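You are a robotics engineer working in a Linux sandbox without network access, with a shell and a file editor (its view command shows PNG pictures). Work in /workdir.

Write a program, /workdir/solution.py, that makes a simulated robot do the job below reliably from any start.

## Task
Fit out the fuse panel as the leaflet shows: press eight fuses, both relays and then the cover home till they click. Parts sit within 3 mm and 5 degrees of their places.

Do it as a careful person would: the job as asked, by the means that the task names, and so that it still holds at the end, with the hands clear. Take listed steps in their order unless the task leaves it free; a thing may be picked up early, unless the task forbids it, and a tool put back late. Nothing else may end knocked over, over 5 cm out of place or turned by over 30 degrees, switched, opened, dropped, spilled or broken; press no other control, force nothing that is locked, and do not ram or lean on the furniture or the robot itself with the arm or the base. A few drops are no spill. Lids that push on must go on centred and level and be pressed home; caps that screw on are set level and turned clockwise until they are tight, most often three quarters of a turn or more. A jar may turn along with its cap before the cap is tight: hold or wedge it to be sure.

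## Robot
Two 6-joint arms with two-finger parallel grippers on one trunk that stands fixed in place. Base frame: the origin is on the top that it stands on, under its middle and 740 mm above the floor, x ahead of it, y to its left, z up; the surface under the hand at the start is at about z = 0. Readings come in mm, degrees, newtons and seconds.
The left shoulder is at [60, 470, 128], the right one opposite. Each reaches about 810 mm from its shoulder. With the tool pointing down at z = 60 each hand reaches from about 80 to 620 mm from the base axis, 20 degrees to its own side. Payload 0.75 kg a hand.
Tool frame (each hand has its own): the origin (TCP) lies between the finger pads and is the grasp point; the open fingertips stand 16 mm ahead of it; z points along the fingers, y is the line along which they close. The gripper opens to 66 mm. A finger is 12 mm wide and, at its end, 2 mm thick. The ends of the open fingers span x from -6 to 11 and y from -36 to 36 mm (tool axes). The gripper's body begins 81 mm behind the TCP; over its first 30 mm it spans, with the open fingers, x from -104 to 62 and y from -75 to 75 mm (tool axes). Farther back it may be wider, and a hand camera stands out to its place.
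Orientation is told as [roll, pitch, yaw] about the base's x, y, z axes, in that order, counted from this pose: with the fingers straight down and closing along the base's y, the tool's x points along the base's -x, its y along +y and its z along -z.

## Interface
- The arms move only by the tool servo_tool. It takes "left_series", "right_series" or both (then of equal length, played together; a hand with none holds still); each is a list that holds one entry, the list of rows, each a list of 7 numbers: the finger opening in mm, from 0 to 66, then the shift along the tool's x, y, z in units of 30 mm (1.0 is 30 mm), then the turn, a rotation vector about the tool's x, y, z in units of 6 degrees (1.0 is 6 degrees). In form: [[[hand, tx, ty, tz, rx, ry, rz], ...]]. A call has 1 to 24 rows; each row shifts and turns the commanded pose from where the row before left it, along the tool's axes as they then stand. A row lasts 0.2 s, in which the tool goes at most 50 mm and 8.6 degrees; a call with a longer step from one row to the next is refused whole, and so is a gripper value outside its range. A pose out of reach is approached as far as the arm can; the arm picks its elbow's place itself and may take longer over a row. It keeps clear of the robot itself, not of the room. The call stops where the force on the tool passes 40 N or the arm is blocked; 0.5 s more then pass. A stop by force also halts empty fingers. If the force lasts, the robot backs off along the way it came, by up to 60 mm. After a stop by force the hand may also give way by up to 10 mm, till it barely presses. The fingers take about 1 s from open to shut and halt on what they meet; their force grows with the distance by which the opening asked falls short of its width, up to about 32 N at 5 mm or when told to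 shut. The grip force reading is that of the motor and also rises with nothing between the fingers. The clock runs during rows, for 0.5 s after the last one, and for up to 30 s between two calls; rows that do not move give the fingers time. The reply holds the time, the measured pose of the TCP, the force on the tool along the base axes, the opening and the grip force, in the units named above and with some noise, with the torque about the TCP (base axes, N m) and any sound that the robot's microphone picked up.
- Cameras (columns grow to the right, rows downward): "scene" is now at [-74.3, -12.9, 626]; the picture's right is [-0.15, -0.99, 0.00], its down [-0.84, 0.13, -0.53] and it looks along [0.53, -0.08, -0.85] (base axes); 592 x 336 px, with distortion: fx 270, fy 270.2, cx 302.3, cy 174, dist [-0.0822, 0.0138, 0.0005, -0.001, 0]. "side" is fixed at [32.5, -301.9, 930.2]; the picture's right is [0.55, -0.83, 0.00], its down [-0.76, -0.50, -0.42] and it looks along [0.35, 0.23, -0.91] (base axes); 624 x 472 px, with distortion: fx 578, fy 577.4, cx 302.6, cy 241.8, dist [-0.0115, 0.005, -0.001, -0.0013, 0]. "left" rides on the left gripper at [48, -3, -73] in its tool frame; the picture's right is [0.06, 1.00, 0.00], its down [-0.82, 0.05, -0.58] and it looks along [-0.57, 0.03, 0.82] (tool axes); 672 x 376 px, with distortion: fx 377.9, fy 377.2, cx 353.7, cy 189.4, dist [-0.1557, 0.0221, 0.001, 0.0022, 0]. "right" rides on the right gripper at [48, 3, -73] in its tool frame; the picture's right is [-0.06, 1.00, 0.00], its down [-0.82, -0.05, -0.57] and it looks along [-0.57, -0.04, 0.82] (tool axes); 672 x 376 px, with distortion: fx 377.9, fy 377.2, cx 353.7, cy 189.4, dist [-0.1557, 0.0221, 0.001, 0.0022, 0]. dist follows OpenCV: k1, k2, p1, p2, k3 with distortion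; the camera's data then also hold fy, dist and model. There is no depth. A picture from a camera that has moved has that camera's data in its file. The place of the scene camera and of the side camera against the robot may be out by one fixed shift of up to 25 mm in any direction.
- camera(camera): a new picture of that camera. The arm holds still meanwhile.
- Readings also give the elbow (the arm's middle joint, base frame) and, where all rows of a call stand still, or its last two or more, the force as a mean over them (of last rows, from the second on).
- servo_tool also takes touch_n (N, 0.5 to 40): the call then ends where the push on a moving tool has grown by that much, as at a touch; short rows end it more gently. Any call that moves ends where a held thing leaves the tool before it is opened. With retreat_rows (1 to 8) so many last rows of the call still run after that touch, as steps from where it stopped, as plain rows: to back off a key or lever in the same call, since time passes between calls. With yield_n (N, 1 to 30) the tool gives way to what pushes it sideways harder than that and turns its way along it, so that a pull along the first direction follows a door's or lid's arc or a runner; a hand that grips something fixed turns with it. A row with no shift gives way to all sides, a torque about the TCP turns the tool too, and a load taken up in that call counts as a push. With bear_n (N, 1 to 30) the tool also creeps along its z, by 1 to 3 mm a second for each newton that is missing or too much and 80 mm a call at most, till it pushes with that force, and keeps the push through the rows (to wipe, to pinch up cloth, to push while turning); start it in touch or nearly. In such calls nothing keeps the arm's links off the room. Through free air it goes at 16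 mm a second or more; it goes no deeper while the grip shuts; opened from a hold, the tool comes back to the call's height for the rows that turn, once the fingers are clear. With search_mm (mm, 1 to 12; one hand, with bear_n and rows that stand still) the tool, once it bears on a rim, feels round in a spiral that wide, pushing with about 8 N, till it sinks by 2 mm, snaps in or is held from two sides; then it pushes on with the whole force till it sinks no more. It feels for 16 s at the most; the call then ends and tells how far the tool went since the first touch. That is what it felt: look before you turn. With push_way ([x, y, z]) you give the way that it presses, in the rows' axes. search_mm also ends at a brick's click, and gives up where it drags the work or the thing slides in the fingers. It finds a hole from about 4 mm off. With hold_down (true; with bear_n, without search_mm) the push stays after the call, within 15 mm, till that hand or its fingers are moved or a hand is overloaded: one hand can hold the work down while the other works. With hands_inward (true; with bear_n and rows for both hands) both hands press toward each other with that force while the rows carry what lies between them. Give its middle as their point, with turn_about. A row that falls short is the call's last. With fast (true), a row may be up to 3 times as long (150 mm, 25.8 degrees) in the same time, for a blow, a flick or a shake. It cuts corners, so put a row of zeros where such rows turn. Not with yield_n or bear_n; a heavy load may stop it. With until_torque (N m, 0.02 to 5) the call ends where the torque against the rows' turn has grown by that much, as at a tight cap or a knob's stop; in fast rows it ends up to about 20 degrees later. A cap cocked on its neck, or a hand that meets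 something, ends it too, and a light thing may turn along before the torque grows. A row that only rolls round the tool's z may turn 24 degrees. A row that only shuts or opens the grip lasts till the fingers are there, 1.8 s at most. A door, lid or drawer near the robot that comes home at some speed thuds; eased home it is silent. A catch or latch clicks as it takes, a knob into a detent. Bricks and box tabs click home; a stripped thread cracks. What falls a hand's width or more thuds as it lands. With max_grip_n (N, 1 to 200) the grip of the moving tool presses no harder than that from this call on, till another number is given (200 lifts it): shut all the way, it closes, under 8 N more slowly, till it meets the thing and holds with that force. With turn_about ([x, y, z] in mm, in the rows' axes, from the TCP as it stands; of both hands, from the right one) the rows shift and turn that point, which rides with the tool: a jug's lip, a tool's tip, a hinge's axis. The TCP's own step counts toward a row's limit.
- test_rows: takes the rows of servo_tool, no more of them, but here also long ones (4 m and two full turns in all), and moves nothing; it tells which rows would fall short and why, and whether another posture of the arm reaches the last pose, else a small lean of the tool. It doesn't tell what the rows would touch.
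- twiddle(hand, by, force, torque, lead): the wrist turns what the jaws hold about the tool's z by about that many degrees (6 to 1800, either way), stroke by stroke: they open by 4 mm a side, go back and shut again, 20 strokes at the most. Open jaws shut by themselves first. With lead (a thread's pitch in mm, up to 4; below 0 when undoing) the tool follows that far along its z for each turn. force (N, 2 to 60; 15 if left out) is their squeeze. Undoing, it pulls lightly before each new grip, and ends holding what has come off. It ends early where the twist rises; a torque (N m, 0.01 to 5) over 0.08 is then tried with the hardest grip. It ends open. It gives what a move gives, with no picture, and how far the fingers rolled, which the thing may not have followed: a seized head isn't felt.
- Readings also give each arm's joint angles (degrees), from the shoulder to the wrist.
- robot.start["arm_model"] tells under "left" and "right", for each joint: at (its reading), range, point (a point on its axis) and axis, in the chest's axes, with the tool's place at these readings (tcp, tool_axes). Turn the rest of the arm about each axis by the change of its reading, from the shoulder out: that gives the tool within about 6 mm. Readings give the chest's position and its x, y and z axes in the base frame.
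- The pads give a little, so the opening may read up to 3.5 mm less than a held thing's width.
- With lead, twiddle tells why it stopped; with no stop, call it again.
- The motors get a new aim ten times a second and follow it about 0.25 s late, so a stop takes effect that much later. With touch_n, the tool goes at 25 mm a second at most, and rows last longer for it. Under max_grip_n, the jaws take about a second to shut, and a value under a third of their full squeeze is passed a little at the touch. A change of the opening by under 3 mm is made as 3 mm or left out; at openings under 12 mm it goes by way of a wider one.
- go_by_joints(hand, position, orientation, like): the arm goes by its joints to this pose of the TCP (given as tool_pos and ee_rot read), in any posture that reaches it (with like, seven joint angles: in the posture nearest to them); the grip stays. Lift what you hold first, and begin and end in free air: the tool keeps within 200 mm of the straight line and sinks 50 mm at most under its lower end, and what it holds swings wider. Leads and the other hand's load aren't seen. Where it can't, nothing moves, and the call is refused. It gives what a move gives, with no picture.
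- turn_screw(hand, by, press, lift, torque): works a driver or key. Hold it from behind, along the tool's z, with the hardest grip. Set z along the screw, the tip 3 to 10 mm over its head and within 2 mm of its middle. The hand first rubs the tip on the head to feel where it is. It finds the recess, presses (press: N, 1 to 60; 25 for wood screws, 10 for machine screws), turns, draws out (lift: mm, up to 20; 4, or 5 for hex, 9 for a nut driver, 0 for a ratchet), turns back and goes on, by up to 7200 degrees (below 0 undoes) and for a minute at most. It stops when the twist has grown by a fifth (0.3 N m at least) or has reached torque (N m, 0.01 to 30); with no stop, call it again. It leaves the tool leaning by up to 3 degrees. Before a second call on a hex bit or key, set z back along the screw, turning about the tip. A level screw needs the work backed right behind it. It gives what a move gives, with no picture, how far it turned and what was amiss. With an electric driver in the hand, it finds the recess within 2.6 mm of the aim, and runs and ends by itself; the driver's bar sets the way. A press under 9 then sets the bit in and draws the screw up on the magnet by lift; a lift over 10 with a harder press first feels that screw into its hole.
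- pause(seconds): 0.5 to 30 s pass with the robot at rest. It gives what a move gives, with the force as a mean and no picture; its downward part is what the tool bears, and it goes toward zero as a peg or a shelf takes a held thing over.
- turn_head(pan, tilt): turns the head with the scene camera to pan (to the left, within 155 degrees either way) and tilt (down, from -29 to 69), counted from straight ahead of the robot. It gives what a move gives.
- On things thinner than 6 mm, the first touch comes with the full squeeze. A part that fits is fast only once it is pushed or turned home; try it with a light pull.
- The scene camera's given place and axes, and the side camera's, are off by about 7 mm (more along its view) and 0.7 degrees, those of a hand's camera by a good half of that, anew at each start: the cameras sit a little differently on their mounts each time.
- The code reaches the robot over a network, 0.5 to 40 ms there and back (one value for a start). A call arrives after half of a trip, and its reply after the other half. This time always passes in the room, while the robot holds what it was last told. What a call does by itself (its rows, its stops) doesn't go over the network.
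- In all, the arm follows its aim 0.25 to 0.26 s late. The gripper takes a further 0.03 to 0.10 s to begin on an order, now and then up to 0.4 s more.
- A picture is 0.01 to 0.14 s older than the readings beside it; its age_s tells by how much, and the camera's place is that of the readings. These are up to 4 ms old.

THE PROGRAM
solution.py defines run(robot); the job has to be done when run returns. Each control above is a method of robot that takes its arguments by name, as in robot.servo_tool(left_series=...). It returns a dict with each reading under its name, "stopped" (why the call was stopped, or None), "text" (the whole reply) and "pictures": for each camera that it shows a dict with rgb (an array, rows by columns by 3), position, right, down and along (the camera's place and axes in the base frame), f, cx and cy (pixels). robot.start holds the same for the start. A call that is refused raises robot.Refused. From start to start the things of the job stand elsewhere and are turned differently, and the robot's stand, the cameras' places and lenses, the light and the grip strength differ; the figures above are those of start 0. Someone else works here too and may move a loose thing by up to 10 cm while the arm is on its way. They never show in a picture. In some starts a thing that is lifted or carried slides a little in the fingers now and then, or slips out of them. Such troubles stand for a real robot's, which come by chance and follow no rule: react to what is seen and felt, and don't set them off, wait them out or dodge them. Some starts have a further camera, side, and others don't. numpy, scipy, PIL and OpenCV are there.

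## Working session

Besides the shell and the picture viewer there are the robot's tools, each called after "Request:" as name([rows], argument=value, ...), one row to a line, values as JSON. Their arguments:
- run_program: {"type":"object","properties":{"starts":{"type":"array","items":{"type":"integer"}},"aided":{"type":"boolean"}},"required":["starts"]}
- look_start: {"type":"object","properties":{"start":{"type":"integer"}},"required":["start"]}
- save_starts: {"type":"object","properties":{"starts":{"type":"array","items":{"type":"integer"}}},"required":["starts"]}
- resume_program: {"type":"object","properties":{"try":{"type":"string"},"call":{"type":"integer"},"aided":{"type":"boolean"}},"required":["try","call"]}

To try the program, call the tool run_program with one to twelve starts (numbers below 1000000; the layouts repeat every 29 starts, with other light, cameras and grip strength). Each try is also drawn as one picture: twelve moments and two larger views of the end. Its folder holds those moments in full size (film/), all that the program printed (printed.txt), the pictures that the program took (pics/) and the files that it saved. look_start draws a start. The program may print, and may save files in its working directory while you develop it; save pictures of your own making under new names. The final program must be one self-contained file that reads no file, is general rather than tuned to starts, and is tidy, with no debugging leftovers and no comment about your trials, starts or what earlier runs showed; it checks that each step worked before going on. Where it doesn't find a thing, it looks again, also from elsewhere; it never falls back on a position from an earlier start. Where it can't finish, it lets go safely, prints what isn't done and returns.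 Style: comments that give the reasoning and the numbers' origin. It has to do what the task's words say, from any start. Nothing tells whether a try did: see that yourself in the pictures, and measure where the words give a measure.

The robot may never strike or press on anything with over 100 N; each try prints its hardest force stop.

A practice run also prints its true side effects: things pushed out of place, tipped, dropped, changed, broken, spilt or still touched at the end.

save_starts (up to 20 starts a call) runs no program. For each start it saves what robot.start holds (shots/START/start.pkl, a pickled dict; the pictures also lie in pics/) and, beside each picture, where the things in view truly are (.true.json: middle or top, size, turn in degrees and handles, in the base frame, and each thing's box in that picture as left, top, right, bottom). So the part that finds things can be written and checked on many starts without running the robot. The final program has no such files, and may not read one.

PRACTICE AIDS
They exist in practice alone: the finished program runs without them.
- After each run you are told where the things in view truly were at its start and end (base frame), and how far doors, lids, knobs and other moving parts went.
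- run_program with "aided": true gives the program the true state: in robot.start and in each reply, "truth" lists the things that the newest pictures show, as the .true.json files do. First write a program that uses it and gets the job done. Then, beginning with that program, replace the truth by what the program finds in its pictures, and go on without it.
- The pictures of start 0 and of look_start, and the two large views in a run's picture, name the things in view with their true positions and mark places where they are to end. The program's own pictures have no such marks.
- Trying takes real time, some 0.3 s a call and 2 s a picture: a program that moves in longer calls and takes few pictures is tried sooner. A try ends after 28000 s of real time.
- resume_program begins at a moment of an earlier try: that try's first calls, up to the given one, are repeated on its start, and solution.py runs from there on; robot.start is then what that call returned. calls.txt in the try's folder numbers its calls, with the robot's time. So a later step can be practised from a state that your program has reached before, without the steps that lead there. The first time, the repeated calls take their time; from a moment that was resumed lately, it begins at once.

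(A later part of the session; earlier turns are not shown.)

```bash
cd /workdir; cat src/a_geom.py src/b_view.py src/c_panel.py src/d_chain.py src/e_arm.py
```

```text
from itertools import islice, product

import cv2
import numpy as np
from scipy import ndimage
from scipy.spatial.transform import Rotation

# ---------------------------------------------------------------- geometry
# Lengths are in mm and angles in radians unless a name says otherwise. A pose is a 4 x 4 matrix.

DEG = np.pi / 180
X, Y, Z = np.eye(3)


def vec(*values):
    return np.array(values, float)


def rot(rotvec):
    return cv2.Rodrigues(np.asarray(rotvec, float))[0]


def rotvec(matrix):
    return Rotation.from_matrix(matrix).as_rotvec()


def pose(matrix=np.eye(3), place=(0, 0, 0)):
    result = np.eye(4)
    result[:3, :3] = matrix
    result[:3, 3] = place
    return result


def flat_pose(x, y, yaw, z=0.0):
    return pose(rot(Z * yaw), (x, y, z))


def inv(p):
    return pose(p[:3, :3].T, -p[:3, :3].T @ p[:3, 3])


def apply(p, points):
    return np.asarray(points, float) @ p[:3, :3].T + p[:3, 3]


def shifted(p, shift):
    return pose(p[:3, :3], p[:3, 3] + shift)


def nudged(p, step):
    """The pose shifted by step[:3] and turned by step[3:], both along its own axes."""
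    return p @ pose(rot(step[3:]), step[:3])


def difference(a, b):
    """The step for which nudged(a, step) is b."""
    d = inv(a) @ b
    return np.r_[d[:3, 3], rotvec(d[:3, :3])]


def yaw_of(p):
    return np.arctan2(p[1, 0], p[0, 0])


def norm(v):
    return np.linalg.norm(v, axis=-1)


def pointing_down(yaw=0.0, lean=0.0):
    """Tool axes with the fingers down; lean > 0 lifts the side of the hand's camera."""
    return rot(Z * yaw) @ rot(Y * (np.pi + lean))


def solve(residuals, start, steps, rounds=8, soft=None):
    """Gauss-Newton with numeric slopes; residuals beyond `soft` lose their weight (Cauchy)."""
    x = np.array(start, float)
    steps = np.broadcast_to(steps, x.shape)
    for _ in range(rounds):
        r = residuals(x)
        slopes = np.array([residuals(x + d) - r for d in np.diag(steps)]).T
        weight = np.ones_like(r) if soft is None else 1 / np.sqrt(1 + (r / soft) ** 2)
        change = np.linalg.lstsq(slopes * weight[:, None], -r * weight, rcond=None)[0]
        x += change * steps
        if np.abs(change).max() < 0.1:
            break
    return x



# ---------------------------------------------------------------- pictures

class View:
    """A picture, its lens, and the camera's pose: `given` by the robot, `pose` as best known."""

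    def __init__(self, picture):
        self.rgb = picture["rgb"].astype(np.float32)
        self.focal = vec(picture["f"], picture["fy"])
        self.middle = vec(picture["cx"], picture["cy"])
        self.dist = np.array(picture["dist"], float)
        axes = np.column_stack([picture[key] for key in ("right", "down", "along")])
        self.given = self.pose = pose(rot(rotvec(axes)), picture["position"])
        self.tone = None  # the picture in units of the bare table's colour
        self.clear = np.ones(self.rgb.shape[:2], np.float32)  # 0 where the fingers hide the scene

    def project(self, points, camera=None):
        local = apply(inv(self.pose if camera is None else camera), points)
        depth = np.maximum(local[..., 2], 1e-3)
        x, y = local[..., 0] / depth, local[..., 1] / depth
        r2 = np.minimum(x * x + y * y, 2.5)  # beyond the picture's corners the lens model folds back
        k1, k2, p1, p2, k3 = self.dist
        radial = 1 + r2 * (k1 + r2 * (k2 + r2 * k3))
        bent = np.stack([x * radial + 2 * p1 * x * y + p2 * (r2 + 2 * x * x),
                         y * radial + 2 * p2 * x * y + p1 * (r2 + 2 * y * y)], -1)
        return np.clip(bent * self.focal + self.middle, -9999, 9999)

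    def rays(self, pixels):
        """Lines of sight in the camera's axes, of depth 1."""
        bent = (np.asarray(pixels, float) - self.middle) / self.focal
        flat = cv2.undistortPointsIter(bent.reshape(-1, 1, 2), np.eye(3), self.dist, None, None,
                                       (cv2.TERM_CRITERIA_COUNT, 30, 0))[:, 0]
        return np.c_[flat, np.ones(len(flat))].reshape(bent.shape[:-1] + (3,))

    def hit(self, pixels, height):
        rays = self.rays(pixels) @ self.pose[:3, :3].T
        return self.pose[:3, 3] + rays * ((height - self.pose[2, 3]) / rays[..., 2:])

    def shows(self, pixels):
        """Which of a list of pixels lie in the picture and beside the fingers."""
        return read_at(self.clear, pixels[None])[0] > 0.99 if len(pixels) else np.zeros(0, bool)

    def sample(self, image, points):
        """An image of this view's size, read at a grid of points in the room; 0 outside the picture."""
        return read_at(image, self.project(points))


def read_at(image, pixels):
    return cv2.remap(image, pixels.astype(np.float32), None, cv2.INTER_LINEAR)


def grid(x_span, y_span, step, height):
    """Points of a level plane: rows go along x, columns along y."""
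    x, y = np.meshgrid(np.arange(x_span[0], x_span[1] + step / 2, step),
                       np.arange(y_span[0], y_span[1] + step / 2, step), indexing="ij")
    return np.stack([x, y, np.full(x.shape, float(height))], -1)


def within(points, centre, half):
    return (np.abs(points[..., :len(half)] - centre) <= half).all(-1)


# ---------------------------------------------------------------- the panel
# The panel is screwed down, so it serves as the frame of the room: the origin is on the table
# under its middle, x points away from the robot, y to the left. All sizes were measured in
# rectified pictures.

PLATE_TOP = 40.0
PLATE, TIER, BOARD = vec(51, 94), vec(57, 100), vec(72, 118)  # half sizes of its three steps
FAR, NEAR = 30.0, -17.0  # x of the two rows of sockets

# The leaflet's steps 2 to 4 in its order: the part and the middle of its socket.
SOCKETS = [("green", FAR, -27), ("orange", FAR, 6), ("blue", FAR, 39), ("red", FAR, 72),
           ("blue", NEAR, -27), ("red", NEAR, 6), ("yellow", NEAR, 39), ("brown", NEAR, 72),
           ("relay", FAR, -68), ("relay", NEAR, -68)]

# The white words by the sockets are sharp landmarks: x and y of the ink's centroid, y of the
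# word's middle, and its length. All are 7 mm high, and each pair of rows is one label.
WORDS = np.array([
    (21.22, 72.67, 72.4, 17.8), (12.89, 72.37, 72.4, 13.0),  # PUMP 10 A
    (21.02, 39.52, 39.4, 21.1), (12.92, 39.55, 39.5, 13.0),  # FRIDGE 15 A
    (20.97, 6.34, 6.3, 17.3), (12.79, 6.43, 6.4, 9.6),  # HOOD 5 A
    (20.87, -26.89, -26.8, 16.5), (12.84, -26.62, -26.8, 13.8),  # SLIDE 30 A
    (16.65, -67.72, -68.0, 17.9), (8.19, -67.41, -68.0, 18.6),  # PUMP RELAY
    (-26.21, 71.98, 72.3, 21.3), (-34.50, 71.96, 72.4, 14.5),  # LIGHTS 7.5 A
    (-25.90, 39.56, 39.3, 14.5), (-34.52, 39.95, 39.6, 13.9),  # STEP 20 A
    (-26.20, 6.19, 6.4, 10.9), (-34.45, 6.29, 6.3, 13.1),  # FAN 10 A
    (-26.15, -26.76, -26.7, 22.5), (-34.45, -26.76, -26.8, 13.0),  # HEATER 15 A
    (-30.44, -67.79, -68.0, 14.5), (-38.74, -67.36, -68.0, 18.6)])  # STEP RELAY


def match_panel(view, x_span, y_span, yaws, scales=(1.0,)):
    """Lay the picture flat and slide a drawing of the ten labels over its small bright spots.

    Returns the correlation, the panel's pose and the scale at which it fits best.
    """
    step, half = 2.0, vec(56, 100)
    stencil = grid(*np.c_[-half, half], step, PLATE_TOP)
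    area = grid(x_span + half[0] * vec(-1, 1), y_span + half[1] * vec(-1, 1), step, PLATE_TOP)
    light = view.sample(cv2.GaussianBlur(view.rgb.min(2), (0, 0), 0.8), area) + 8
    ground = cv2.morphologyEx(light, cv2.MORPH_OPEN, np.ones((11, 11)))  # 22 mm: higher than a label
    ink = np.clip(np.log(light / ground), 0, 0.7) * (view.sample(view.clear, area) > 0.99)
    best = 0.0, np.eye(4), 1.0
    for yaw in yaws:
        for scale in scales:
            local = stencil @ rot(Z * yaw) / scale
            drawing = np.any([within(local, (x, y), (4, length / 2)) for x, _, y, length in WORDS], axis=0)
            scores = cv2.matchTemplate(ink, cv2.GaussianBlur(np.float32(drawing), (0, 0), 1), cv2.TM_CCOEFF_NORMED)
            row, column = np.unravel_index(scores.argmax(), scores.shape)
            if scores.max() > best[0]:
                best = scores.max(), flat_pose(x_span[0] + row * step, y_span[0] + column * step, yaw), scale
    return best


def sight_words(view, rough):
    """Centroids of the words (if rough: of whole labels) that are in full view: (points, pixels)."""
    white = view.rgb.min(2)  # coloured fuses are dark in their weakest channel
    points, pixels = [], []
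    for words in WORDS.reshape(-1, 2 if rough else 1, 4):
        x, y = np.average(words[:, :2], axis=0, weights=words[:, 3])
        half = vec(np.ptp(words[:, 0]) / 2 + 3.5, words[:, 3].max() / 2)
        middle = vec(words[:, 0].mean(), words[0, 2])
        reach = half + (vec(6, 5) if rough else vec(0.6, 2))  # lines are 1.2 apart, labels over 10
        window = grid(*np.c_[middle - reach, middle + reach], 0.25, PLATE_TOP)
        if view.sample(view.clear, window)[within(window, middle, half + 0.5)].min() < 0.99:
            continue
        patch = view.sample(white, window) * (view.sample(view.clear, window) > 0.99)
        ground, peak = np.percentile(patch[patch > 0], (15, 97))
        ink = np.clip((patch - ground) / (peak - ground + 1) - 0.2, 0, 0.6)
        inked = window[ink > 0.25][:, :2]
        # A word that is partly hidden, or has something bright beside it, has the wrong size.
        if peak < 1.35 * ground or not len(inked) or np.abs(np.ptp(inked, axis=0) - 2 * half).max() > (4 if rough else 1.3):
            continue
        points.append((x, y, PLATE_TOP))
        pixels.append(view.project(np.average(window.reshape(-1, 3), axis=0, weights=ink.ravel())))
    return np.reshape(points, (-1, 3)), np.reshape(pixels, (-1, 2))


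def fit_camera(view, doubt, passes):
    """Correct view.pose by the words, given its doubt (mm, radians). Returns how many words agree."""
    before, spread = view.pose, np.repeat(doubt, 3)
    for rough in passes:
        points, pixels = sight_words(view, rough)
        if not len(points):
            return 0
        # In pixels: the picture's grain, and 0.15 mm for uneven light on the word.
        noise = np.hypot(0.3, 0.15 * view.focal[0] / norm(points - before[:3, 3])) * (5 if rough else 1)

        def residuals(step):
            return np.r_[((view.project(points, nudged(before, step)) - pixels) / noise[:, None]).ravel(), step / spread]

        steps, soft = np.repeat((0.05, 2e-4), 3), np.r_[np.full(pixels.size, 2), np.full(6, np.inf)]
        start = solve(residuals, difference(before, view.pose), steps, 2)
        view.pose = nudged(before, solve(residuals, start, steps, soft=soft))
    return int((norm(view.project(points) - pixels) < 3.3 * noise).sum())


def lock_on(view):
    """Find the camera's pose from the panel when it may be off by several cm and degrees."""
    _, seen, scale = match_panel(view, (-70, 70), (-70, 70), np.arange(-9, 10, 3) * DEG, (0.92, 0.96, 1, 1.04, 1.08))
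    view.pose = inv(seen) @ view.pose
    view.pose[:3, 3] = (view.pose[:3, 3] - Z * PLATE_TOP) / scale + Z * PLATE_TOP
    return fit_camera(view, (30, 6 * DEG), (True, True, True, False, False))

# ---------------------------------------------------------------- arms

class Chain:
    """One arm as waist, shoulder, elbow and a roll-pitch-roll wrist, with sizes from arm_model.

    Joint values are those of the right arm; the left one, its mirror image, counts three of them
    the other way round.
    """

    def __init__(self, model, chest):
        used = [0, 1, 3, 4, 5, 6]
        points = np.array(model["point"])[used]
        mirror = np.sign(model["axis"][0][2])
        self.shoulder = points[1] + chest
        upper, fore = points[2] - points[1], points[4] - points[2]
        self.lengths = norm(upper), norm(fore), norm(model["tcp"] - points[4])
        self.crank = np.arccos(upper[2] / norm(upper)) * np.sign(upper[:2] @ fore[:2]) - model["at"][1] * DEG
        limits = np.array(model["range"])[used] * vec(mirror, 1, 1, mirror, 1, mirror)[:, None] * DEG
        self.low, self.high = limits.min(1), limits.max(1)
        # Turned 76.8 degrees inward the arm meets the robot's body (test_rows says so).
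        self.low[0], self.high[0] = sorted(vec(-60, 76.6) * mirror * DEG)

    def elbow(self, q):
        return self.shoulder + rot(Z * q[0]) @ rot(Y * (q[1] + self.crank)) @ Z * self.lengths[0]

    def forward(self, q):
        fore = rot(Z * q[0]) @ rot(Y * (q[1] + q[2]))
        axes = fore @ rot(Z * q[3]) @ rot(Y * q[4]) @ rot(Z * q[5])
        return pose(axes, self.elbow(q) + fore[:, 2] * self.lengths[1] + axes[:, 2] * self.lengths[2])

    def joints(self, p):
        """Joint values with the elbow up and the wrist bent down; a wrist out of reach is pulled in."""
        upper, fore, hand = self.lengths
        wrist = p[:3, 3] - p[:3, 2] * hand - self.shoulder
        span = min(norm(wrist), upper + fore - 1e-6)
        slope = np.arctan2(norm(wrist[:2]), wrist[2])
        at_shoulder = np.arccos(np.clip((upper ** 2 + span ** 2 - fore ** 2) / (2 * upper * span), -1, 1))
        at_wrist = np.arccos(np.clip((fore ** 2 + span ** 2 - upper ** 2) / (2 * fore * span), -1, 1))
        waist, lift = np.arctan2(wrist[1], wrist[0]), slope - at_shoulder - self.crank
        m = (rot(Z * waist) @ rot(Y * (slope + at_wrist))).T @ p[:3, :3]
        return vec(waist, lift, slope + at_wrist - lift, np.arctan2(m[1, 2], m[0, 2]),
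                   np.arccos(np.clip(m[2, 2], -1, 1)), np.arctan2(m[2, 1], -m[2, 0]))

    def margin(self, q):
        """How far the joints are from their stops, a stretched elbow and a straight wrist.

        The waist counts threefold: it bears no weight, and a degree of it moves the hand a long way.
        """
        stops = np.minimum(q - self.low, self.high - q) * vec(3, 1, 1, 1, 1, 1)
        return min(stops.min(), q[2] - self.crank - 14 * DEG, q[4] - 15 * DEG)



class Setback(Exception):
    """A step did not work out; the caller makes the arm safe, looks again and tries anew."""


OPEN = 66.0
TIP_HALF = 5.0  # a finger ends in a straight edge 10 mm long, along the hand's x

# Outline of a finger, measured in the other hand's pictures: depth behind the tip, x from and to,
# and y of the inner and outer face beyond half the opening.
FINGER = np.array([(0, -5, 5, 0, 1.5), (25, -15, 13, 1.5, 13), (45, -23, 22, 3, 22), (65, -31, 34, 5, 24),
                   (85, -33, 34, 6, 24)])

# Joint stiffness in N mm per radian, from the force readings against the joints' lag.
STIFFNESS = vec(400, 150, 250, 100, 200, 50) * 1e3

# Friction lets a joint stand still while its aim turns round; this is a little under that angle.
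SLACK = vec(0.25, 1.0, 0.6, 0, 0, 0) * DEG


class Arm:
    """An arm with its camera. Its `hand` pose lies in the panel's frame, midway between the tips.

    The readings are off by some mm and degrees, so the hand is reckoned through a model that is
    fitted to views of the panel: base pose, an offset for each joint, and the camera's mount. The
    tips are then measured in the camera's own picture, which ties them to all that it sees.
    """

    def __init__(self, robot, side, room):
        self.robot, self.side, self.room = robot, side, room
        self.chain = Chain(robot.start["arm_model"][side], robot.start["chest position"])
        self.clicks = 0
        self.read(robot.start)
        self.given_mount = inv(self.chain.forward(self.q)) @ View(robot.start["pictures"][side]).given
        self.first_base = room.robot_base
        self.model = np.zeros(18)
        self.base, self.offsets, self.mount = self.unpack(self.model)
        self.tips = inv(self.given_mount) @ pose(place=16 * Z)  # the hand's pose as the camera sees it
        self.tips_doubt = 8.0
        self.trim = np.eye(4)  # what the last close look at the panel adds to the model
        self.sightings, self.brightest, self.grey = [], 0, 128
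        self.gap_aim = OPEN
        self.held, self.load = None, np.zeros((0, 3))  # the thing in the fingers, and points on it in the hand's frame
        self.resume()

    # ---- model

    def unpack(self, model):
        return nudged(np.eye(4), model[:6]) @ self.first_base, model[6:12], nudged(self.given_mount, model[12:])

    def camera_at(self, q):
        return self.trim @ self.base @ self.chain.forward(q + self.offsets) @ self.mount

    def hand_at(self, q):
        return self.camera_at(q) @ self.tips

    def joints_for(self, hand):
        return self.chain.joints(inv(self.trim @ self.base) @ hand @ inv(self.mount @ self.tips)) - self.offsets

    @property
    def hand(self):
        return self.hand_at(self.q)

    def learn(self, view):
        """Fit the model anew, with one more view whose pose is known from the panel."""
        self.sightings.append((self.q, view.pose @ self.tips))
        # Doubts: the first guess of the panel on a level table, the joints' zeros, the mount.
        doubt = np.r_[30, 30, 2, vec(0.2, 0.2, 4, 2, 2, 2, 2, 2, 2) * DEG, 6, 6, 6, vec(0.6, 0.6, 0.6) * DEG]
        scatter = np.repeat((0.5, 0.3 * DEG), 3)

        def residuals(model):
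            base, offsets, mount = self.unpack(model)
            misses = [difference(seen, base @ self.chain.forward(q + offsets) @ mount @ self.tips) / scatter
                      for q, seen in self.sightings]
            return np.r_[np.ravel(misses), model / doubt]

        self.model = solve(residuals, self.model, doubt / 100, 4, 3 if len(self.sightings) > 4 else None)
        self.base, self.offsets, self.mount = self.unpack(self.model)

    # ---- seeing

    def framed(self, picture, gap):
        """A view of this hand's camera, with the fingers at that opening masked out."""
        view = View(picture)
        view.pose = self.camera_at(self.q)
        for way in (-1, 1):
            outline = np.array([[(x, way * (gap / 2 + y), -row[0]) for x in row[1:3] for y in row[3:]] for row in FINGER])
            for piece in zip(outline, outline[1:]):
                ahead = np.maximum(apply(self.tips, np.vstack(piece)), (-np.inf, -np.inf, 6))  # their roots lie beside the lens
                pixels = view.project(ahead, np.eye(4))
                cv2.fillConvexPoly(view.clear, cv2.convexHull(pixels.round().astype(np.int32)), 0)
        margin = 2 * int(4 * self.tips_doubt) + 1  # a mm at the tips is four pixels
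        view.clear = cv2.erode(view.clear, np.ones((margin, margin)))
        return view

    def look(self):
        reply = self.robot.camera(camera=self.side)
        self.listen(reply)
        view = self.framed(reply["pictures"][self.side], self.gap + (self.held is not None))
        if self.gap > OPEN - 1:
            self.brightest = np.maximum(self.brightest, view.rgb.mean(2))
        colour = self.room.table_colour(view)
        self.grey = self.grey if colour is None else colour
        view.tone = view.rgb / np.float32(self.grey)
        return view

    def find_tips(self, view):
        """Measure the open fingers' tips: they are what stayed dark in all pictures so far."""
        corners = []
        for way in (-1, 1):
            expected = view.project(apply(self.tips, (TIP_HALF, way * OPEN / 2, 0)), np.eye(4))
            window = expected + grid((-70, 70), (-70, 70), 0.25, 0)[..., :2]
            patch = cv2.GaussianBlur(read_at(self.brightest, window), (0, 0), 1.5)
            dark, light = np.percentile(patch, (8, 70))
            labels, _ = ndimage.label(patch < (dark + light) / 2)
            finger = window[labels == np.bincount(labels[labels > 0], minlength=2).argmax()]
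            if light < 1.5 * dark or not len(finger):
                return False
            corners.append(finger[np.argmax(finger @ vec(-way, -1))] + vec(-way, -1) * 0.4)  # blur rounds it off
        rays = view.rays(corners)
        depths, miss = np.linalg.lstsq(np.c_[-rays[0], rays[1]], OPEN * self.tips[:3, 1], rcond=None)[:2]
        found = pose(self.tips[:3, :3], depths @ rays / 2 - TIP_HALF * self.tips[:3, 0])
        if miss[0] > 1.5 ** 2 or norm(difference(self.tips, found)) > 20:
            return False
        self.sightings = [(q, seen @ inv(self.tips) @ found) for q, seen in self.sightings]
        self.tips, self.tips_doubt = found, 0.5
        return True

    # ---- moving

    def listen(self, reply):
        self.clicks += any(sound in str(reply.get("heard")) for sound in ("snap", "click"))

    def read(self, reply):
        self.listen(reply)
        axes = Rotation.from_euler("xyz", reply[self.side + "_ee_rot"], degrees=True).as_matrix()
        self.q = self.chain.joints(pose(axes @ pointing_down(), reply[self.side + "_tool_pos"]))
        self.gap = reply[self.side + "_finger_gap"]
        self.force = np.array(reply[self.side + "_force"])
        self.reply = reply

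    def resume(self):
        """Rows count from the robot's own aim, which a stop changes: set it to where the arm is."""
        tool = self.chain.forward(self.q)
        angles = Rotation.from_matrix(tool[:3, :3] @ pointing_down().T).as_euler("xyz", degrees=True)
        self.aim, self.slack = self.q, np.zeros(6)
        try:
            self.read(self.robot.go_by_joints(hand=self.side, position=tool[:3, 3].tolist(), orientation=angles.tolist(),
                                              like=self.reply[self.side + "_joint angles"]))
        except self.robot.Refused as refusal:
            print("The arm keeps its old aim, which is near:", refusal)

    def play(self, path, gap=None):
        """Go through a list of joint values, in as many rows as the servo's limits ask for."""
        self.gap_aim = self.gap_aim if gap is None else float(np.clip(gap, 0, OPEN))
        rows = []
        for goal in np.clip(np.reshape(path, (-1, 6)), self.chain.low, self.chain.high):
            count = 1
            while True:
                poses = [self.chain.forward(q) for q in np.linspace(self.aim, goal, count + 1)]
                steps = np.array([difference(a, b) for a, b in zip(poses, poses[1:])])
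                excess = max(norm(steps[:, :3]).max() / 40, norm(steps[:, 3:]).max() / (8.4 * DEG))
                if excess <= 1:
                    break
                count = max(count + 1, int(count * excess))
            rows += [[self.gap_aim, *(step[:3] / 30).tolist(), *(step[3:] / (6 * DEG)).tolist()] for step in steps]
            self.slack = np.clip(self.slack + goal - self.aim, -SLACK / 2, SLACK / 2)
            self.aim = goal
        for first in range(0, len(rows), 24):
            clicks = self.clicks
            self.read(self.robot.servo_tool(**{self.side + "_series": [rows[first:first + 24]]}))
            if self.reply["stopped"] or "out of reach" in self.reply["text"]:
                stopped, clicked, self.aim = self.reply["stopped"], self.clicks > clicks, self.q
                if clicked or not stopped:
                    self.resume()
                if clicked:  # it was the jolt of a part going home
                    return
                raise Setback(stopped or "the arm fell short")

    def rest(self, rows=1, gap=None):
        self.play([self.aim] * rows, gap)

    def line(self, start, goal, pace=15.0):
        """Joint values along a straight way between two hand poses, `pace` mm a row."""
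        step = difference(start, goal)
        count = int(np.ceil(max(norm(step[:3]) / pace, norm(step[3:]) / (4 * DEG), 1)))
        return [self.joints_for(nudged(start, step * k / count)) for k in range(1, count + 1)]

    def shift(self, by, pace=15.0, gap=None):
        aimed = self.hand_at(self.aim)
        self.play(self.line(aimed, shifted(aimed, by), pace), gap)

    def steer(self, goal):
        """Turn each joint by what it is off; one that turns round has its slack taken up as well."""
        hand = self.hand
        turn = rotvec(goal[:3, :3] @ hand[:3, :3].T)
        turn *= np.clip(1 - 0.4 * DEG / (norm(turn) + 1e-9), 0, 0.8)  # the servo is deaf to 0.4 degrees
        want = self.joints_for(pose(rot(turn) @ hand[:3, :3], goal[:3, 3])) - self.q
        take_up = (np.sign(want) * SLACK / 2 - self.slack) * np.clip(np.abs(want) / (0.08 * DEG), 0, 1)
        count = 1 + int(norm(goal[:3, 3] - hand[:3, 3]) / 10)
        self.play(np.linspace(self.aim + take_up, self.aim + take_up + want, count + 1)[1:])

    def sink(self, goal, within=0.6):
        """Come down onto a pose in shrinking steps; false if something holds the hand up before.

        The shoulder's slack is over a centimetre in height, so fine moves only ever go down.
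        """
        stuck = 0.0
        for count in range(15):
            miss = self.hand[:3, 3] - goal[:3, 3]
            astray = norm(miss[:2]) - within
            if miss[2] < 0.5 and (astray < 0 or miss[2] < -0.5):
                break
            # A long drop swerves, so the hand gets into line while it is still over the neighbours, 10 mm high.
            keep = max(13 if miss[2] > 22 else min(0.3 * miss[2], 4), 2 * astray, min(6 * astray, 13) * (count < 6))
            drop = max(miss[2] - keep * (miss[2] > 1.5), 0)
            before = self.aim
            self.steer(shifted(goal, Z * (miss[2] - drop)))
            if self.force[2] > 8:  # friction alone reads under 6 N on the way down
                self.play([(before + self.aim) / 2])
                return False
            sunk = miss[2] + goal[2, 3] - self.hand[2, 3]
            stuck = stuck + drop if sunk < 0.25 * drop else 0.0
            if stuck > 5:
                return False
        return True

    def yielding(self, force, point):
        """How far to aim the joints ahead so that their springs push with `force` at `point`."""
        local = apply(inv(self.hand), point)
        slopes = [(apply(self.hand_at(self.q + d), local) - point) / 1e-4 for d in np.eye(6) * 1e-4]
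        return np.array(slopes) @ force / STIFFNESS
```

```bash
cd /workdir; cat src/f_outline.py src/g_room.py src/h_plan.py src/i_ready.py
```

```text
# ---------------------------------------------------------------- outlines

def corners_of(box):
    return np.array(np.meshgrid(*box, indexing="ij"), float).reshape(3, -1).T


def outline(view, corners, p):
    """Points on the silhouette of some convex solids at pose p, a few pixels apart, and the outward normals."""
    pixels = [view.project(apply(p, c)).astype(np.float32) for c in corners]
    hulls = [cv2.convexHull(uv, returnPoints=False)[:, 0] for uv in pixels]
    sides = []
    for uv, hull in zip(pixels, hulls):
        along = uv[np.roll(hull, -1)] - uv[hull]
        sides.append(along[:, ::-1] * vec(1, -1) / (norm(along)[:, None] + 1e-9))
    points, normals = [np.zeros((0, 3))], [np.zeros((0, 2))]
    for k, hull in enumerate(hulls):
        for a, b, normal in zip(hull, np.roll(hull, -1), sides[k]):
            length = norm(pixels[k][b] - pixels[k][a])
            if not 4 < length < 1000:
                continue
            share = np.linspace(2, length - 2, min(int(length / 2), 30))[:, None] / length
            line = corners[k][a] + share * (corners[k][b] - corners[k][a])
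            just_outside = view.project(apply(p, line)) + 0.2 * normal
            for uv, other, outward in zip(pixels, hulls, sides):
                covered = (((just_outside[:, None] - uv[other]) * outward).sum(-1) < 0).all(1)
                line, just_outside = line[~covered], just_outside[~covered]
            points.append(line)
            normals.append(np.tile(normal, (len(line), 1)))
    return np.vstack(points), np.vstack(normals)


def find_edges(image, pixels, normals, reach, floor):
    """Where, along each normal, an image of `how much like the thing` drops to nothing.

    The drop is judged against the level inside, so that a dim face counts as much as a bright one.
    Returns the offsets in pixels and whether a drop above `floor` was there.
    """
    steps = np.arange(-reach - 2, reach + 2.1, 0.5)
    lines = pixels[:, None] + normals[:, None] * steps[:, None]
    sideways = normals[:, None, ::-1] * vec(1, -1)
    profile = np.mean([read_at(image, lines + side * sideways) for side in (-1, 0, 1)], axis=0)
    drop = profile[:, :-8] - profile[:, 8:]
    slope = np.maximum(profile[:, :-2] - profile[:, 2:], 0)
    score = drop * slope[:, 3:-3] / (np.abs(profile[:, :-8]) + np.abs(profile[:, 8:]) + 4 * floor) ** 1.7
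    best, each = score.argmax(1), np.arange(len(pixels))
    near = best[:, None] + np.arange(7)
    weight = slope[each[:, None], near] ** 2 + 1e-12
    return (weight * steps[1:-1][near]).sum(1) / weight.sum(1), drop[each, best] > floor


def fit_outline(layers, prior, doubt, reaches, start=None):
    """The pose, near `prior` within `doubt` (six values along its axes), whose outlines fit best.

    A layer is (view, image, floor, solids). Returns the pose and, for each layer, the share of its
    visible outline that lies on an edge.
    """
    step = np.zeros(6) if start is None else difference(prior, start)
    for reach in reaches:
        sightings = []
        for view, image, floor, solids in layers:
            points, normals = outline(view, solids, nudged(prior, step))
            pixels = view.project(apply(nudged(prior, step), points))
            visible = view.shows(pixels)
            points, normals, pixels = points[visible], normals[visible], pixels[visible]
            offsets, found = find_edges(image, pixels, normals, reach, floor) if len(points) else (np.zeros(0), [])
            edges = pixels + normals * offsets[:, None]
            sightings.append((view, points[found], normals[found], edges[found], len(points)))

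        def misses(s):
            p = nudged(prior, s)
            return [((view.project(apply(p, points)) - edges) * normals).sum(1) for view, points, normals, edges, _ in sightings]

        noise, count = 0.2 + 0.15 * reach, sum(map(len, misses(step)))
        step = solve(lambda s: np.r_[np.concatenate(misses(s)) / noise, s / doubt], step, np.repeat((0.02, 1e-3), 3), 5,
                     np.r_[np.ones(count), np.full(6, 9)])
    return nudged(prior, step), [(np.abs(miss) < 1).sum() / max(seen[-1], 12) for miss, seen in zip(misses(step), sightings)]

# ---------------------------------------------------------------- the things, and room for the hand

def skin(box, spacing):
    """Points on the faces of a box."""
    axes = [np.linspace(low, high, 2 + int((high - low) / spacing)) for low, high in box]
    points = np.array(np.meshgrid(*axes)).reshape(3, -1).T
    return points[(points[..., None] == np.array(box)).any((1, 2))]


class Shape:
    """A part's own frame starts in the middle of its head: x runs to the pins, y along its width."""

    def __init__(self, boxes, length, pins, head, seated):
        self.head = corners_of(((0, 0), (-head[0], head[0]), (-head[1], head[1])))  # what stands out on the head's face
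        self.pins = pins  # y of a pin's middle, half its width, and z of its outer face
        self.solids, self.seated = [corners_of(box) for box in boxes], seated  # seated: the head's height at home
        self.body = np.c_[np.min(boxes, axis=(0, 2)), np.max(boxes, axis=(0, 2))]
        self.whole = np.array([(0, length), *self.body[1:]])
        self.middle, self.half = self.body.mean(1), np.ptp(self.body, axis=1) / 2
        self.take_gap = 2 * self.half[1] + 14  # the opening with which the hand comes down on it
        reach = pins[0] + pins[1]
        self.points = np.vstack([skin(self.body, 5), skin(((self.body[0, 1], length), (-reach, reach), (-pins[2], pins[2])), 4)])


# Sizes from outlines in close pictures; the fuse is the standard blade type, with a rim on its head.
# A relay's head bears a white label.
FUSE = Shape([((0, 2.2), (-9.55, 9.55), (-2.46, 2.46)), ((2.2, 12.1), (-9.27, 9.27), (-2.42, 2.42))],
             length=18.8, pins=(4.6, 2.6, 0.3), head=(9.7, 2.65), seated=49.4)
RELAY = Shape([((0, 22), (-11, 11), (-7.12, 7.12)), ((22, 24.2), (-10.97, 10.97), (-7.5, 7.5))],
              length=31.0, pins=(3.95, 1.55, 4.0), head=(8.07, 4.63), seated=61.3)

TABLE = grid((-290, 350), (-460, 340), 20, 0).reshape(-1, 3)  # where the job's things may lie
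LEVELS = 0, 10, 18, 28, 40  # the table, the board, the holder, the panel's tier and its plate
HOLDER = ((-115, 115), (-45, 45), (0, 18))
COVER = ((-98, 98), (-55, 55), (0, 42))
COVER_HANDLE = ((-21.7, 21.7), (-5.8, 5.8), (42, 56))
HANDLE_TOP = COVER_HANDLE[2][1]
LEAFLET_FACE = pose(rot(Y * 28 * DEG))
LEAFLET = ((0, 170), (-210, 210), (0, 301))  # its face, and all that lies behind it


def shape_of(name):
    return RELAY if name == "relay" else FUSE


class Part:
    def __init__(self, name, p):
        self.name, self.pose = name, p
        self.shape = shape_of(name)
        self.home = False

    @property
    def middle(self):
        return apply(self.pose, self.shape.middle)


# The rest of the hand, measured like FINGER: rails, camera, the motor that stands out behind, and the wrist.
HAND_BODY = np.vstack([skin(box, 19) for box in (
    ((-26, 26), (-76, 76), (-118, -86)), ((40, 70), (-18, 18), (-115, -86)), ((-140, -80), (-27, 27), (-168, -112)),
    ((-108, 58), (-30, 30), (-130, -97)), ((-50, 35), (-36, 36), (-250, -130)))])


def hand_skin(gap):
    """Points on the hand, and the room that each needs: the farther from the tips, the less sure it is."""
    depths = vec(0, 2, 4, 7, 10, 14, 18, 23, 29, 36, 44, 53, 63, 74, 85)
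    x0, x1, inner, outer = (np.interp(depths, FINGER[:, 0], column) for column in FINGER.T[1:])
    fingers = [np.c_[x0 + share * (x1 - x0), way * (gap / 2 + y), -depths]
               for share in (0, 0.33, 0.67, 1) for y in (inner, outer) for way in (-1, 1)]
    points = np.vstack(fingers + [HAND_BODY])
    return points, 0.7 - 0.045 * points[:, 2]


def distances(points, blocks):
    """From each point to the nearest of some (pose, box) blocks; below 0 inside one."""
    frames = np.array([p for p, _ in blocks], np.float32)
    boxes = np.array([box for _, box in blocks], np.float32)
    local = (np.float32(points) - frames[:, None, :3, 3]) @ frames[:, :3, :3]
    beyond = np.maximum(boxes[:, None, :, 0] - local, local - boxes[:, None, :, 1])
    return (norm(np.maximum(beyond, 0)) + np.minimum(beyond.max(-1), 0)).min(0)


def hidden(eye, points, blocks):
    """Whether one of the blocks stands between the eye and each point."""
    frames, boxes = np.array([p for p, _ in blocks]), np.array([box for _, box in blocks])
    start = (eye - frames[:, None, :3, 3]) @ frames[:, :3, :3]
    way = (points - eye) @ frames[:, :3, :3] + 1e-9
    a, b = (boxes[:, None, :, 0] - start) / way, (boxes[:, None, :, 1] - start) / way
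    return (np.maximum(np.minimum(a, b).max(-1), 0) < np.minimum(np.maximum(a, b).min(-1), 1)).any(0)


class Room:
    """What stands on the table, in the panel's frame."""

    def __init__(self, panel):
        self.robot_base = inv(panel)
        self.parts = []
        self.holder = self.cover = None
        self.duds = []  # places where something looked like a part but was none
        self.awkward = []  # places where a part was laid down but could then not be taken
        self.last_seen = {}  # by name: where to look first for a thing that has gone missing
        self.leaflet = flat_pose(140, 0, 0)  # the middle of its foot; till it is measured, keep well clear

    def surroundings(self):
        """What stands round the work, as (pose, box) blocks."""
        here = np.eye(4)
        blocks = [(self.robot_base, ((-55, 55), (-55, 55), (0, 130))), (self.robot_base, ((-40, 40), (-40, 40), (0, 700)))]
        blocks += [(self.robot_base, ((-60, 165), (y - 110, y + 110), (0, 70))) for y in (-470, 470)]  # the arms' feet
        blocks += [(self.leaflet @ LEAFLET_FACE, LEAFLET), (here, ((372, 470), (-900, 900), (0, 900)))]  # and the wall
        blocks += [(here, ((57, 75), (y - 8, y + 8), (0, 28))) for y in (-30, 30)]  # the panel's two terminal posts
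        # Other work stands on both sides. Left: a tray of parts, a food mill and its leaflet. Right: a cake on a slate.
        boxes = [((-120, 140), (316, 460), (0, 50)), ((-120, 175), (362, 900), (0, 135)), ((175, 372), (385, 900), (0, 270)),
                 ((-155, -25), (-575, -346), (0, 9)), ((-127, -53), (-550, -370), (0, 70)), ((-260, 372), (-900, -575), (0, 70))]
        return blocks + [(here, box) for box in boxes]

    def tops(self):
        """The panel's three steps and the holder: what a part may lie on."""
        blocks = [(np.eye(4), ((-x, x), (-y, y), (0, z))) for (x, y), z in ((BOARD, 10), (TIER, 28), (PLATE, PLATE_TOP))]
        return blocks + [(self.holder, HOLDER)] * (self.holder is not None)

    def top_under(self, point):
        return max([0] + [box[2][1] for p, box in self.tops() if within(apply(inv(p), point), 0, (box[0][1], box[1][1]))])

    def props(self):
        """What a part may lean on."""
        return self.tops() + [(part.pose, part.shape.body) for part in self.parts if part.home]

    def fixtures(self):
        spares = self.holder, ((-105, 105), (-32, 32), (0, 29))  # spare fuses stand 10 mm out of its slots
        return self.surroundings() + self.tops() + [spares] * (self.holder is not None)

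    def blocks(self, without=None):
        blocks = self.fixtures() + [(part.pose, part.shape.whole) for part in self.parts if part is not without]
        if self.cover is not None and without is not COVER:
            blocks += [(self.cover, COVER), (self.cover, COVER_HANDLE)]
        return blocks

    def clearance(self, arm, hand, gap, without=None, load=np.zeros((0, 3))):
        """Room to spare round the hand, the forearm and `load` (points in the hand's frame)."""
        points, needs = hand_skin(gap)
        wrist, elbow = apply(hand, (0, 0, -216)), apply(arm.base, arm.chain.elbow(arm.joints_for(hand)))
        body = apply(hand, points)
        table = (body[:, 2] - needs)[points[:, 2] < -20].min()
        points = np.vstack([body, np.linspace(wrist, elbow, 9), apply(hand, load)])
        needs = np.r_[needs, np.full(9, 45), np.zeros(len(load))]
        return min(table + 3, (distances(points, self.blocks(without)) - needs).min())

    def table_colour(self, view):
        """The colour of the bare table in a view; None if too little of it shows."""
        bare = TABLE[(distances(TABLE, self.blocks()) > 8) & ~hidden(view.pose[:3, 3], TABLE + Z, self.blocks())]
        pixels = view.project(bare)
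        pixels = pixels[view.shows(pixels)]
        return np.percentile(read_at(view.rgb, pixels[None])[0], 60, axis=0) + 1 if len(pixels) > 8 else None

    def lacks(self, name):
        if name == "cover":
            return self.cover is None
        return sum(part.name == name for part in self.parts) < sum(socket[0] == name for socket in SOCKETS)

    def loose(self, name):
        return [part for part in self.parts if part.name == name and not part.home]

    def lose(self, thing, place, why):
        """Strike off a part or the cover, to be looked for round that place; returns the setback."""
        if thing is COVER:
            self.cover, self.last_seen["cover"] = None, place
        else:
            self.parts.remove(thing)
            self.last_seen[thing.name] = place
        return Setback(why)

    def allows(self, arm, hand, gap, without=None, margin=4 * DEG):
        """Whether the arm can come straight down onto this pose."""
        return (all(arm.chain.margin(arm.joints_for(shifted(hand, Z * up))) > margin for up in (0, 60))
                and all(self.clearance(arm, shifted(hand, Z * up), gap, without) > 0 for up in (0, 25, 60, 100)))

# ---------------------------------------------------------------- planning

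HOVER = 1.2  # tips that rub on the table drag the hand aside when they shut
TRAVEL_HEIGHT = 115.0  # tips over the cover, the cake and the seated relays, with the arm's sag to spare


def raised(arm, hand, height):
    """Joint values up a vertical line to that height, as far as the arm can follow it."""
    path = [arm.joints_for(hand)]
    for up in np.arange(20, height - hand[2, 3] + 20, 20):
        q = arm.joints_for(shifted(hand, Z * up))
        if arm.chain.margin(q) < DEG or np.abs(q - path[-1]).max() > 30 * DEG:
            break
        path.append(q)
    return path


def spaced(corners):
    """Joint values along straight ways between the corners, so close that no part of the arm jumps 40 mm."""
    levers = vec(650, 600, 450, 200, 230, 150)
    return np.vstack([np.linspace(a, b, 2 + int(norm((b - a) * levers) / 30))[1:] for a, b in zip(corners, corners[1:])])


def travel(arm, room, goal, gap=None):
    """Rise, swing across by the joints, and come down to `goal`."""
    height = TRAVEL_HEIGHT - min([0, *(arm.load @ goal[2, :3])])
    up, down = raised(arm, arm.hand_at(arm.aim), height), raised(arm, goal, height)[::-1]
    ends = np.array([up[-1], down[0]])
    for wanted in (22, 8):
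        # Where the straight swing would graze something, the shoulder first lifts and the elbow draws in.
        for lift, tuck in ((0, 0), (7, 0), (14, 14), (15, 0), (25, 15), (35, 35), (25, -5), (48, 38)):
            vias = ends + vec(0, -lift, tuck, 0, 0, 0) * DEG
            if lift and min(map(arm.chain.margin, vias)) < DEG:
                continue
            path = spaced([ends[0], *vias, ends[1]])
            # The ends may have to be near something; the room that is asked for grows with the way from them.
            from_end = 25 * np.minimum(np.arange(len(path)), np.arange(len(path))[::-1])
            if all(room.clearance(arm, arm.hand_at(q), OPEN, arm.held, arm.load) > min(wanted, 0.2 * way)
                   for q, way in zip(path, from_end) if way > 25):
                arm.play(up[1:])
                arm.play([ends[0], *(vias if lift else []), ends[1], *down], gap)
                return
    raise Setback("no free way for the arm")


def upright_grip(shape, tilt):
    """The hand in a lying part's frame, leaning back over its head by `tilt`, camera side down.

    Turned by a right angle, the part stands upright with the camera looking down on its head. The
    lower corner of the tips sits just over the table; the other one stays clear of the plate.
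    """
    corner = vec(0.8 if shape is FUSE else 6.0, 0, max(HOVER - shape.half[2], -3.5))
    return pose(pointing_down(0, -tilt), corner + TIP_HALF * vec(np.cos(tilt), 0, np.sin(tilt)))


def seat_of(shape, x, y):
    """A part's pose in its socket, with the side that lay on top toward the robot."""
    return pose(np.column_stack([-Z, -Y, -X]), (x, y, shape.seated))


def opening(width, slack):
    return min(width + 2 * slack, OPEN)


def free_spots(room, part):
    """Places with open table round them, the nearest to the panel first: the model is best there."""
    spots = grid((-250, 150), (-330, 250), 20, 8).reshape(-1, 3)
    spots = spots[distances(spots, room.blocks(part)) > 26]
    for place in room.awkward:
        spots = spots[norm(spots - place) > 30]
    return spots[np.argsort(norm(spots))] * vec(1, 1, 0)


def takeable(arm, room, part, lying, grip, margin):
    """Whether the hand fits there, with nothing between its low camera and the part's head."""
    if not room.allows(arm, lying @ grip, part.shape.take_gap, part, margin):
        return False
    sight = np.linspace((lying @ grip @ inv(arm.tips))[:3, 3], lying[:3, 3], 15)
    return distances(sight, room.blocks(part)).min() > 13


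def open_places(room, part):
    """Yield poses, flat on the table and turned every way, in which a part would lie free."""
    for spot in free_spots(room, part):
        for heading in np.arange(0, 360, 15) * DEG:
            yield flat_pose(*spot[:2], heading, part.shape.half[2]) @ pose(place=-part.shape.middle)


def stagings(arm, room, part, grip):
    """Yield poses, flat on the table, from which the arm can take the part with that upright grip."""
    # The part never lands exactly as planned, so the take must also work a little off.
    offs = [np.zeros(6)] + [vec(3 * a, 3 * b, 0, 0, 0, 6 * DEG * c) for a, b, c in product((-1, 1), repeat=3)]
    for margin in (14 * DEG, 7 * DEG):
        for lying in open_places(room, part):
            if all(takeable(arm, room, part, nudged(lying, off), grip, margin) for off in offs):
                yield lying


def fetch_grips(part):
    """Ways to pinch a part as it lies, the surest first: (hand, opening, the part once it is squeezed)."""
    shape, axes = part.shape, part.pose[:3, :3]
    corners = apply(part.pose, corners_of(shape.whole))
    flat = abs(axes[2, 2]) > 0.8
    options = []
    for axis, cost in ((1, 0), (0, 3), (2, 5)):  # across its width, end to end, across its thickness
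        if abs(axes[2, axis]) > 0.72:
            continue
        square = np.arctan2(axes[1, axis], axes[0, axis])
        for skew in (0, 12, -12, 24, -24, 36, -36):
            across = rot(Z * (square + skew * DEG)) @ X
            extent = corners @ across
            centre = part.middle + across * ((extent.max() + extent.min()) / 2 - part.middle @ across)
            squeezed = pose(rot(Z * skew * DEG) @ axes, centre + rot(Z * skew * DEG) @ (part.pose[:3, 3] - centre))
            lowest = max(corners[:, 2].min() + HOVER, centre[2] - 5)
            for side in (-90, 90):
                for lean in vec(0, 15, -15, 30, -30, 45, -45) * DEG:
                    turned = pointing_down(square + (skew + side) * DEG, lean)
                    for rise in np.arange(0, corners[:, 2].max() - lowest - 3.5, 4):
                        hand = pose(turned, (*centre[:2], lowest + rise + TIP_HALF * abs(np.sin(lean))))
                        for slack, tight in ((6, 0), (3.5, 2), (2, 4)):
                            options.append((cost + abs(skew) / 3 + abs(lean) * 3 * flat + rise / 3 + tight,
                                            hand, opening(np.ptp(extent), slack), squeezed))
    options.sort(key=lambda option: option[0])
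    return [option[1:] for option in options]


def laid_down(shape, hand, held, lying):
    """The hand's pose that lays a held part as nearly as it can in the pose `lying`.

    The hand only swings about its closing line, till its camera or its motor nears the table:
    a part topples the rest of the way.
    """
    line = hand[:3, 1]
    lean = np.arctan2(np.cross(-Z, hand[:3, 2]) @ line, -hand[2, 2])
    flat = [np.arctan2(np.cross(up, Z) @ line, up[2]) for up in (held[:3, 2], -held[:3, 2])]
    possible = np.clip(flat, -48 * DEG - lean, 32 * DEG - lean)
    swing = rot(line * possible[np.abs(possible - flat).argmin()])
    turn = rot(Z * (yaw_of(lying) - yaw_of(swing @ held[:3, :3]))) @ swing
    move = pose(turn, apply(lying, shape.middle) - turn @ apply(held, shape.middle))
    ends = np.vstack([apply(move @ held, corners_of(shape.whole)), apply(move @ hand, TIP_HALF * np.array([X, -X]))])
    return shifted(move @ hand, Z * (0.5 - ends[:, 2].min()))


def vantages(arm, room, target, distance, leans=(35, 22, 48, 8, -6), stride=15):
    """Hand poses in reach, well over the table, from which the camera looks straight at a point."""
    for lean in vec(*leans) * DEG:  # at 35 degrees the camera looks straight down
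        for yaw in np.arange(0, 360, stride) * DEG:
            camera = pose(pointing_down(yaw, lean)) @ inv(arm.tips)
            hand = pose(pointing_down(yaw, lean), target - camera[:3, 2] * distance - camera[:3, 3])
            if arm.chain.margin(arm.joints_for(hand)) > 5 * DEG and room.clearance(arm, hand, OPEN) > 15:
                yield hand


def look_from(arm, room, hand):
    travel(arm, room, hand, OPEN)
    arm.rest()
    return arm.look()


def watch(arm, room, target, distance, unlike=()):
    """Take a picture of a point, as steeply as may be and 30 degrees from each of the views `unlike`."""
    others = [(target - view.pose[:3, 3]) / norm(target - view.pose[:3, 3]) for view in unlike]
    options = []
    for reach in (distance, 1.4 * distance):
        for hand in vantages(arm, room, target, reach):
            camera = hand @ inv(arm.tips)
            apart = np.arccos(np.clip(max([0.87] + [camera[:3, 2] @ other for other in others]), -1, 1))
            ring = target + np.vstack([np.eye(3), -np.eye(3)[:2]]) * vec(10, 10, 3)
            options.append((4 * camera[2, 2] - 5 * apart + 0.3 * np.abs(arm.joints_for(hand) - arm.q).max() + 2 * reach / distance
                            + hidden(camera[:3, 3], ring, room.fixtures()).sum(), hand))
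    return look_from(arm, room, min(options, key=lambda option: option[0])[1]) if options else None

# ---------------------------------------------------------------- getting an arm ready

def park(arm, room):
    """Take the hand up and out to its own side, ahead of its shoulder."""
    place = arm.chain.shoulder * vec(0, 1, 0) + vec(290, 0, 270)
    hand = arm.hand_at(arm.chain.joints(pose(pointing_down(), place)))
    if norm(hand[:3, 3] - arm.hand[:3, 3]) > 50:
        travel(arm, room, hand, OPEN)


def calibrate(arm, room):
    """Fit the arm's model to views of the panel from postures as unlike as possible; measure the tips."""
    hands = [hand for distance in (220, 280) for hand in vantages(arm, room, Z * PLATE_TOP, distance)]
    blank = arm.framed(arm.robot.start["pictures"][arm.side], OPEN)
    words = np.c_[WORDS[:, :2], np.full(len(WORDS), PLATE_TOP)]
    # The first view is aimed with the roughest model, so it should show the labels with room round them.
    shown = np.array([[np.min([blank.shows(blank.project(words + off, hand @ inv(arm.tips)))
                               for off in reach * np.array([X, -X, Y, -Y])], axis=0).sum() for reach in (11, 25)]
                      for hand in hands])
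    joints = np.array([arm.joints_for(hand) for hand in hands]) * vec(3, 3, 3, 1, 1, 0.5)
    novelty = np.full(len(hands), 9.0)
    for _ in range(14):
        if len(arm.sightings) >= 6:
            break
        merit = novelty * (shown[:, 0] >= min(10, shown[:, 0].max() - 2)) if arm.sightings else shown.sum(1) * np.minimum(novelty, 1)
        choice = merit.argmax()
        novelty = np.minimum(novelty, norm(joints - joints[choice]))
        view = look_from(arm, room, hands[choice])
        agree = fit_camera(view, (10, 3 * DEG), (True, True, False, False)) if arm.sightings else 0
        if agree < 8:
            view.pose = arm.camera_at(arm.q)
            agree = lock_on(view) - 4
        if agree >= 8:
            arm.learn(view)
    if len(arm.sightings) < 4:
        raise Setback("the panel's labels were not seen clearly")
    # The tips show against bare table, which is all round the panel; a few views make sure of it.
    side = np.sign(arm.chain.shoulder[1])
    for count, (x, y) in enumerate([(-170, 120), (-190, 20), (-140, 210), (120, 160), (-170, -80), (120, 60)]):
        view = watch(arm, room, vec(x, side * y, 0), 260)
        if count >= 1 and view and arm.find_tips(view):
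            return
    raise Setback("the fingertips were not seen clearly")
```

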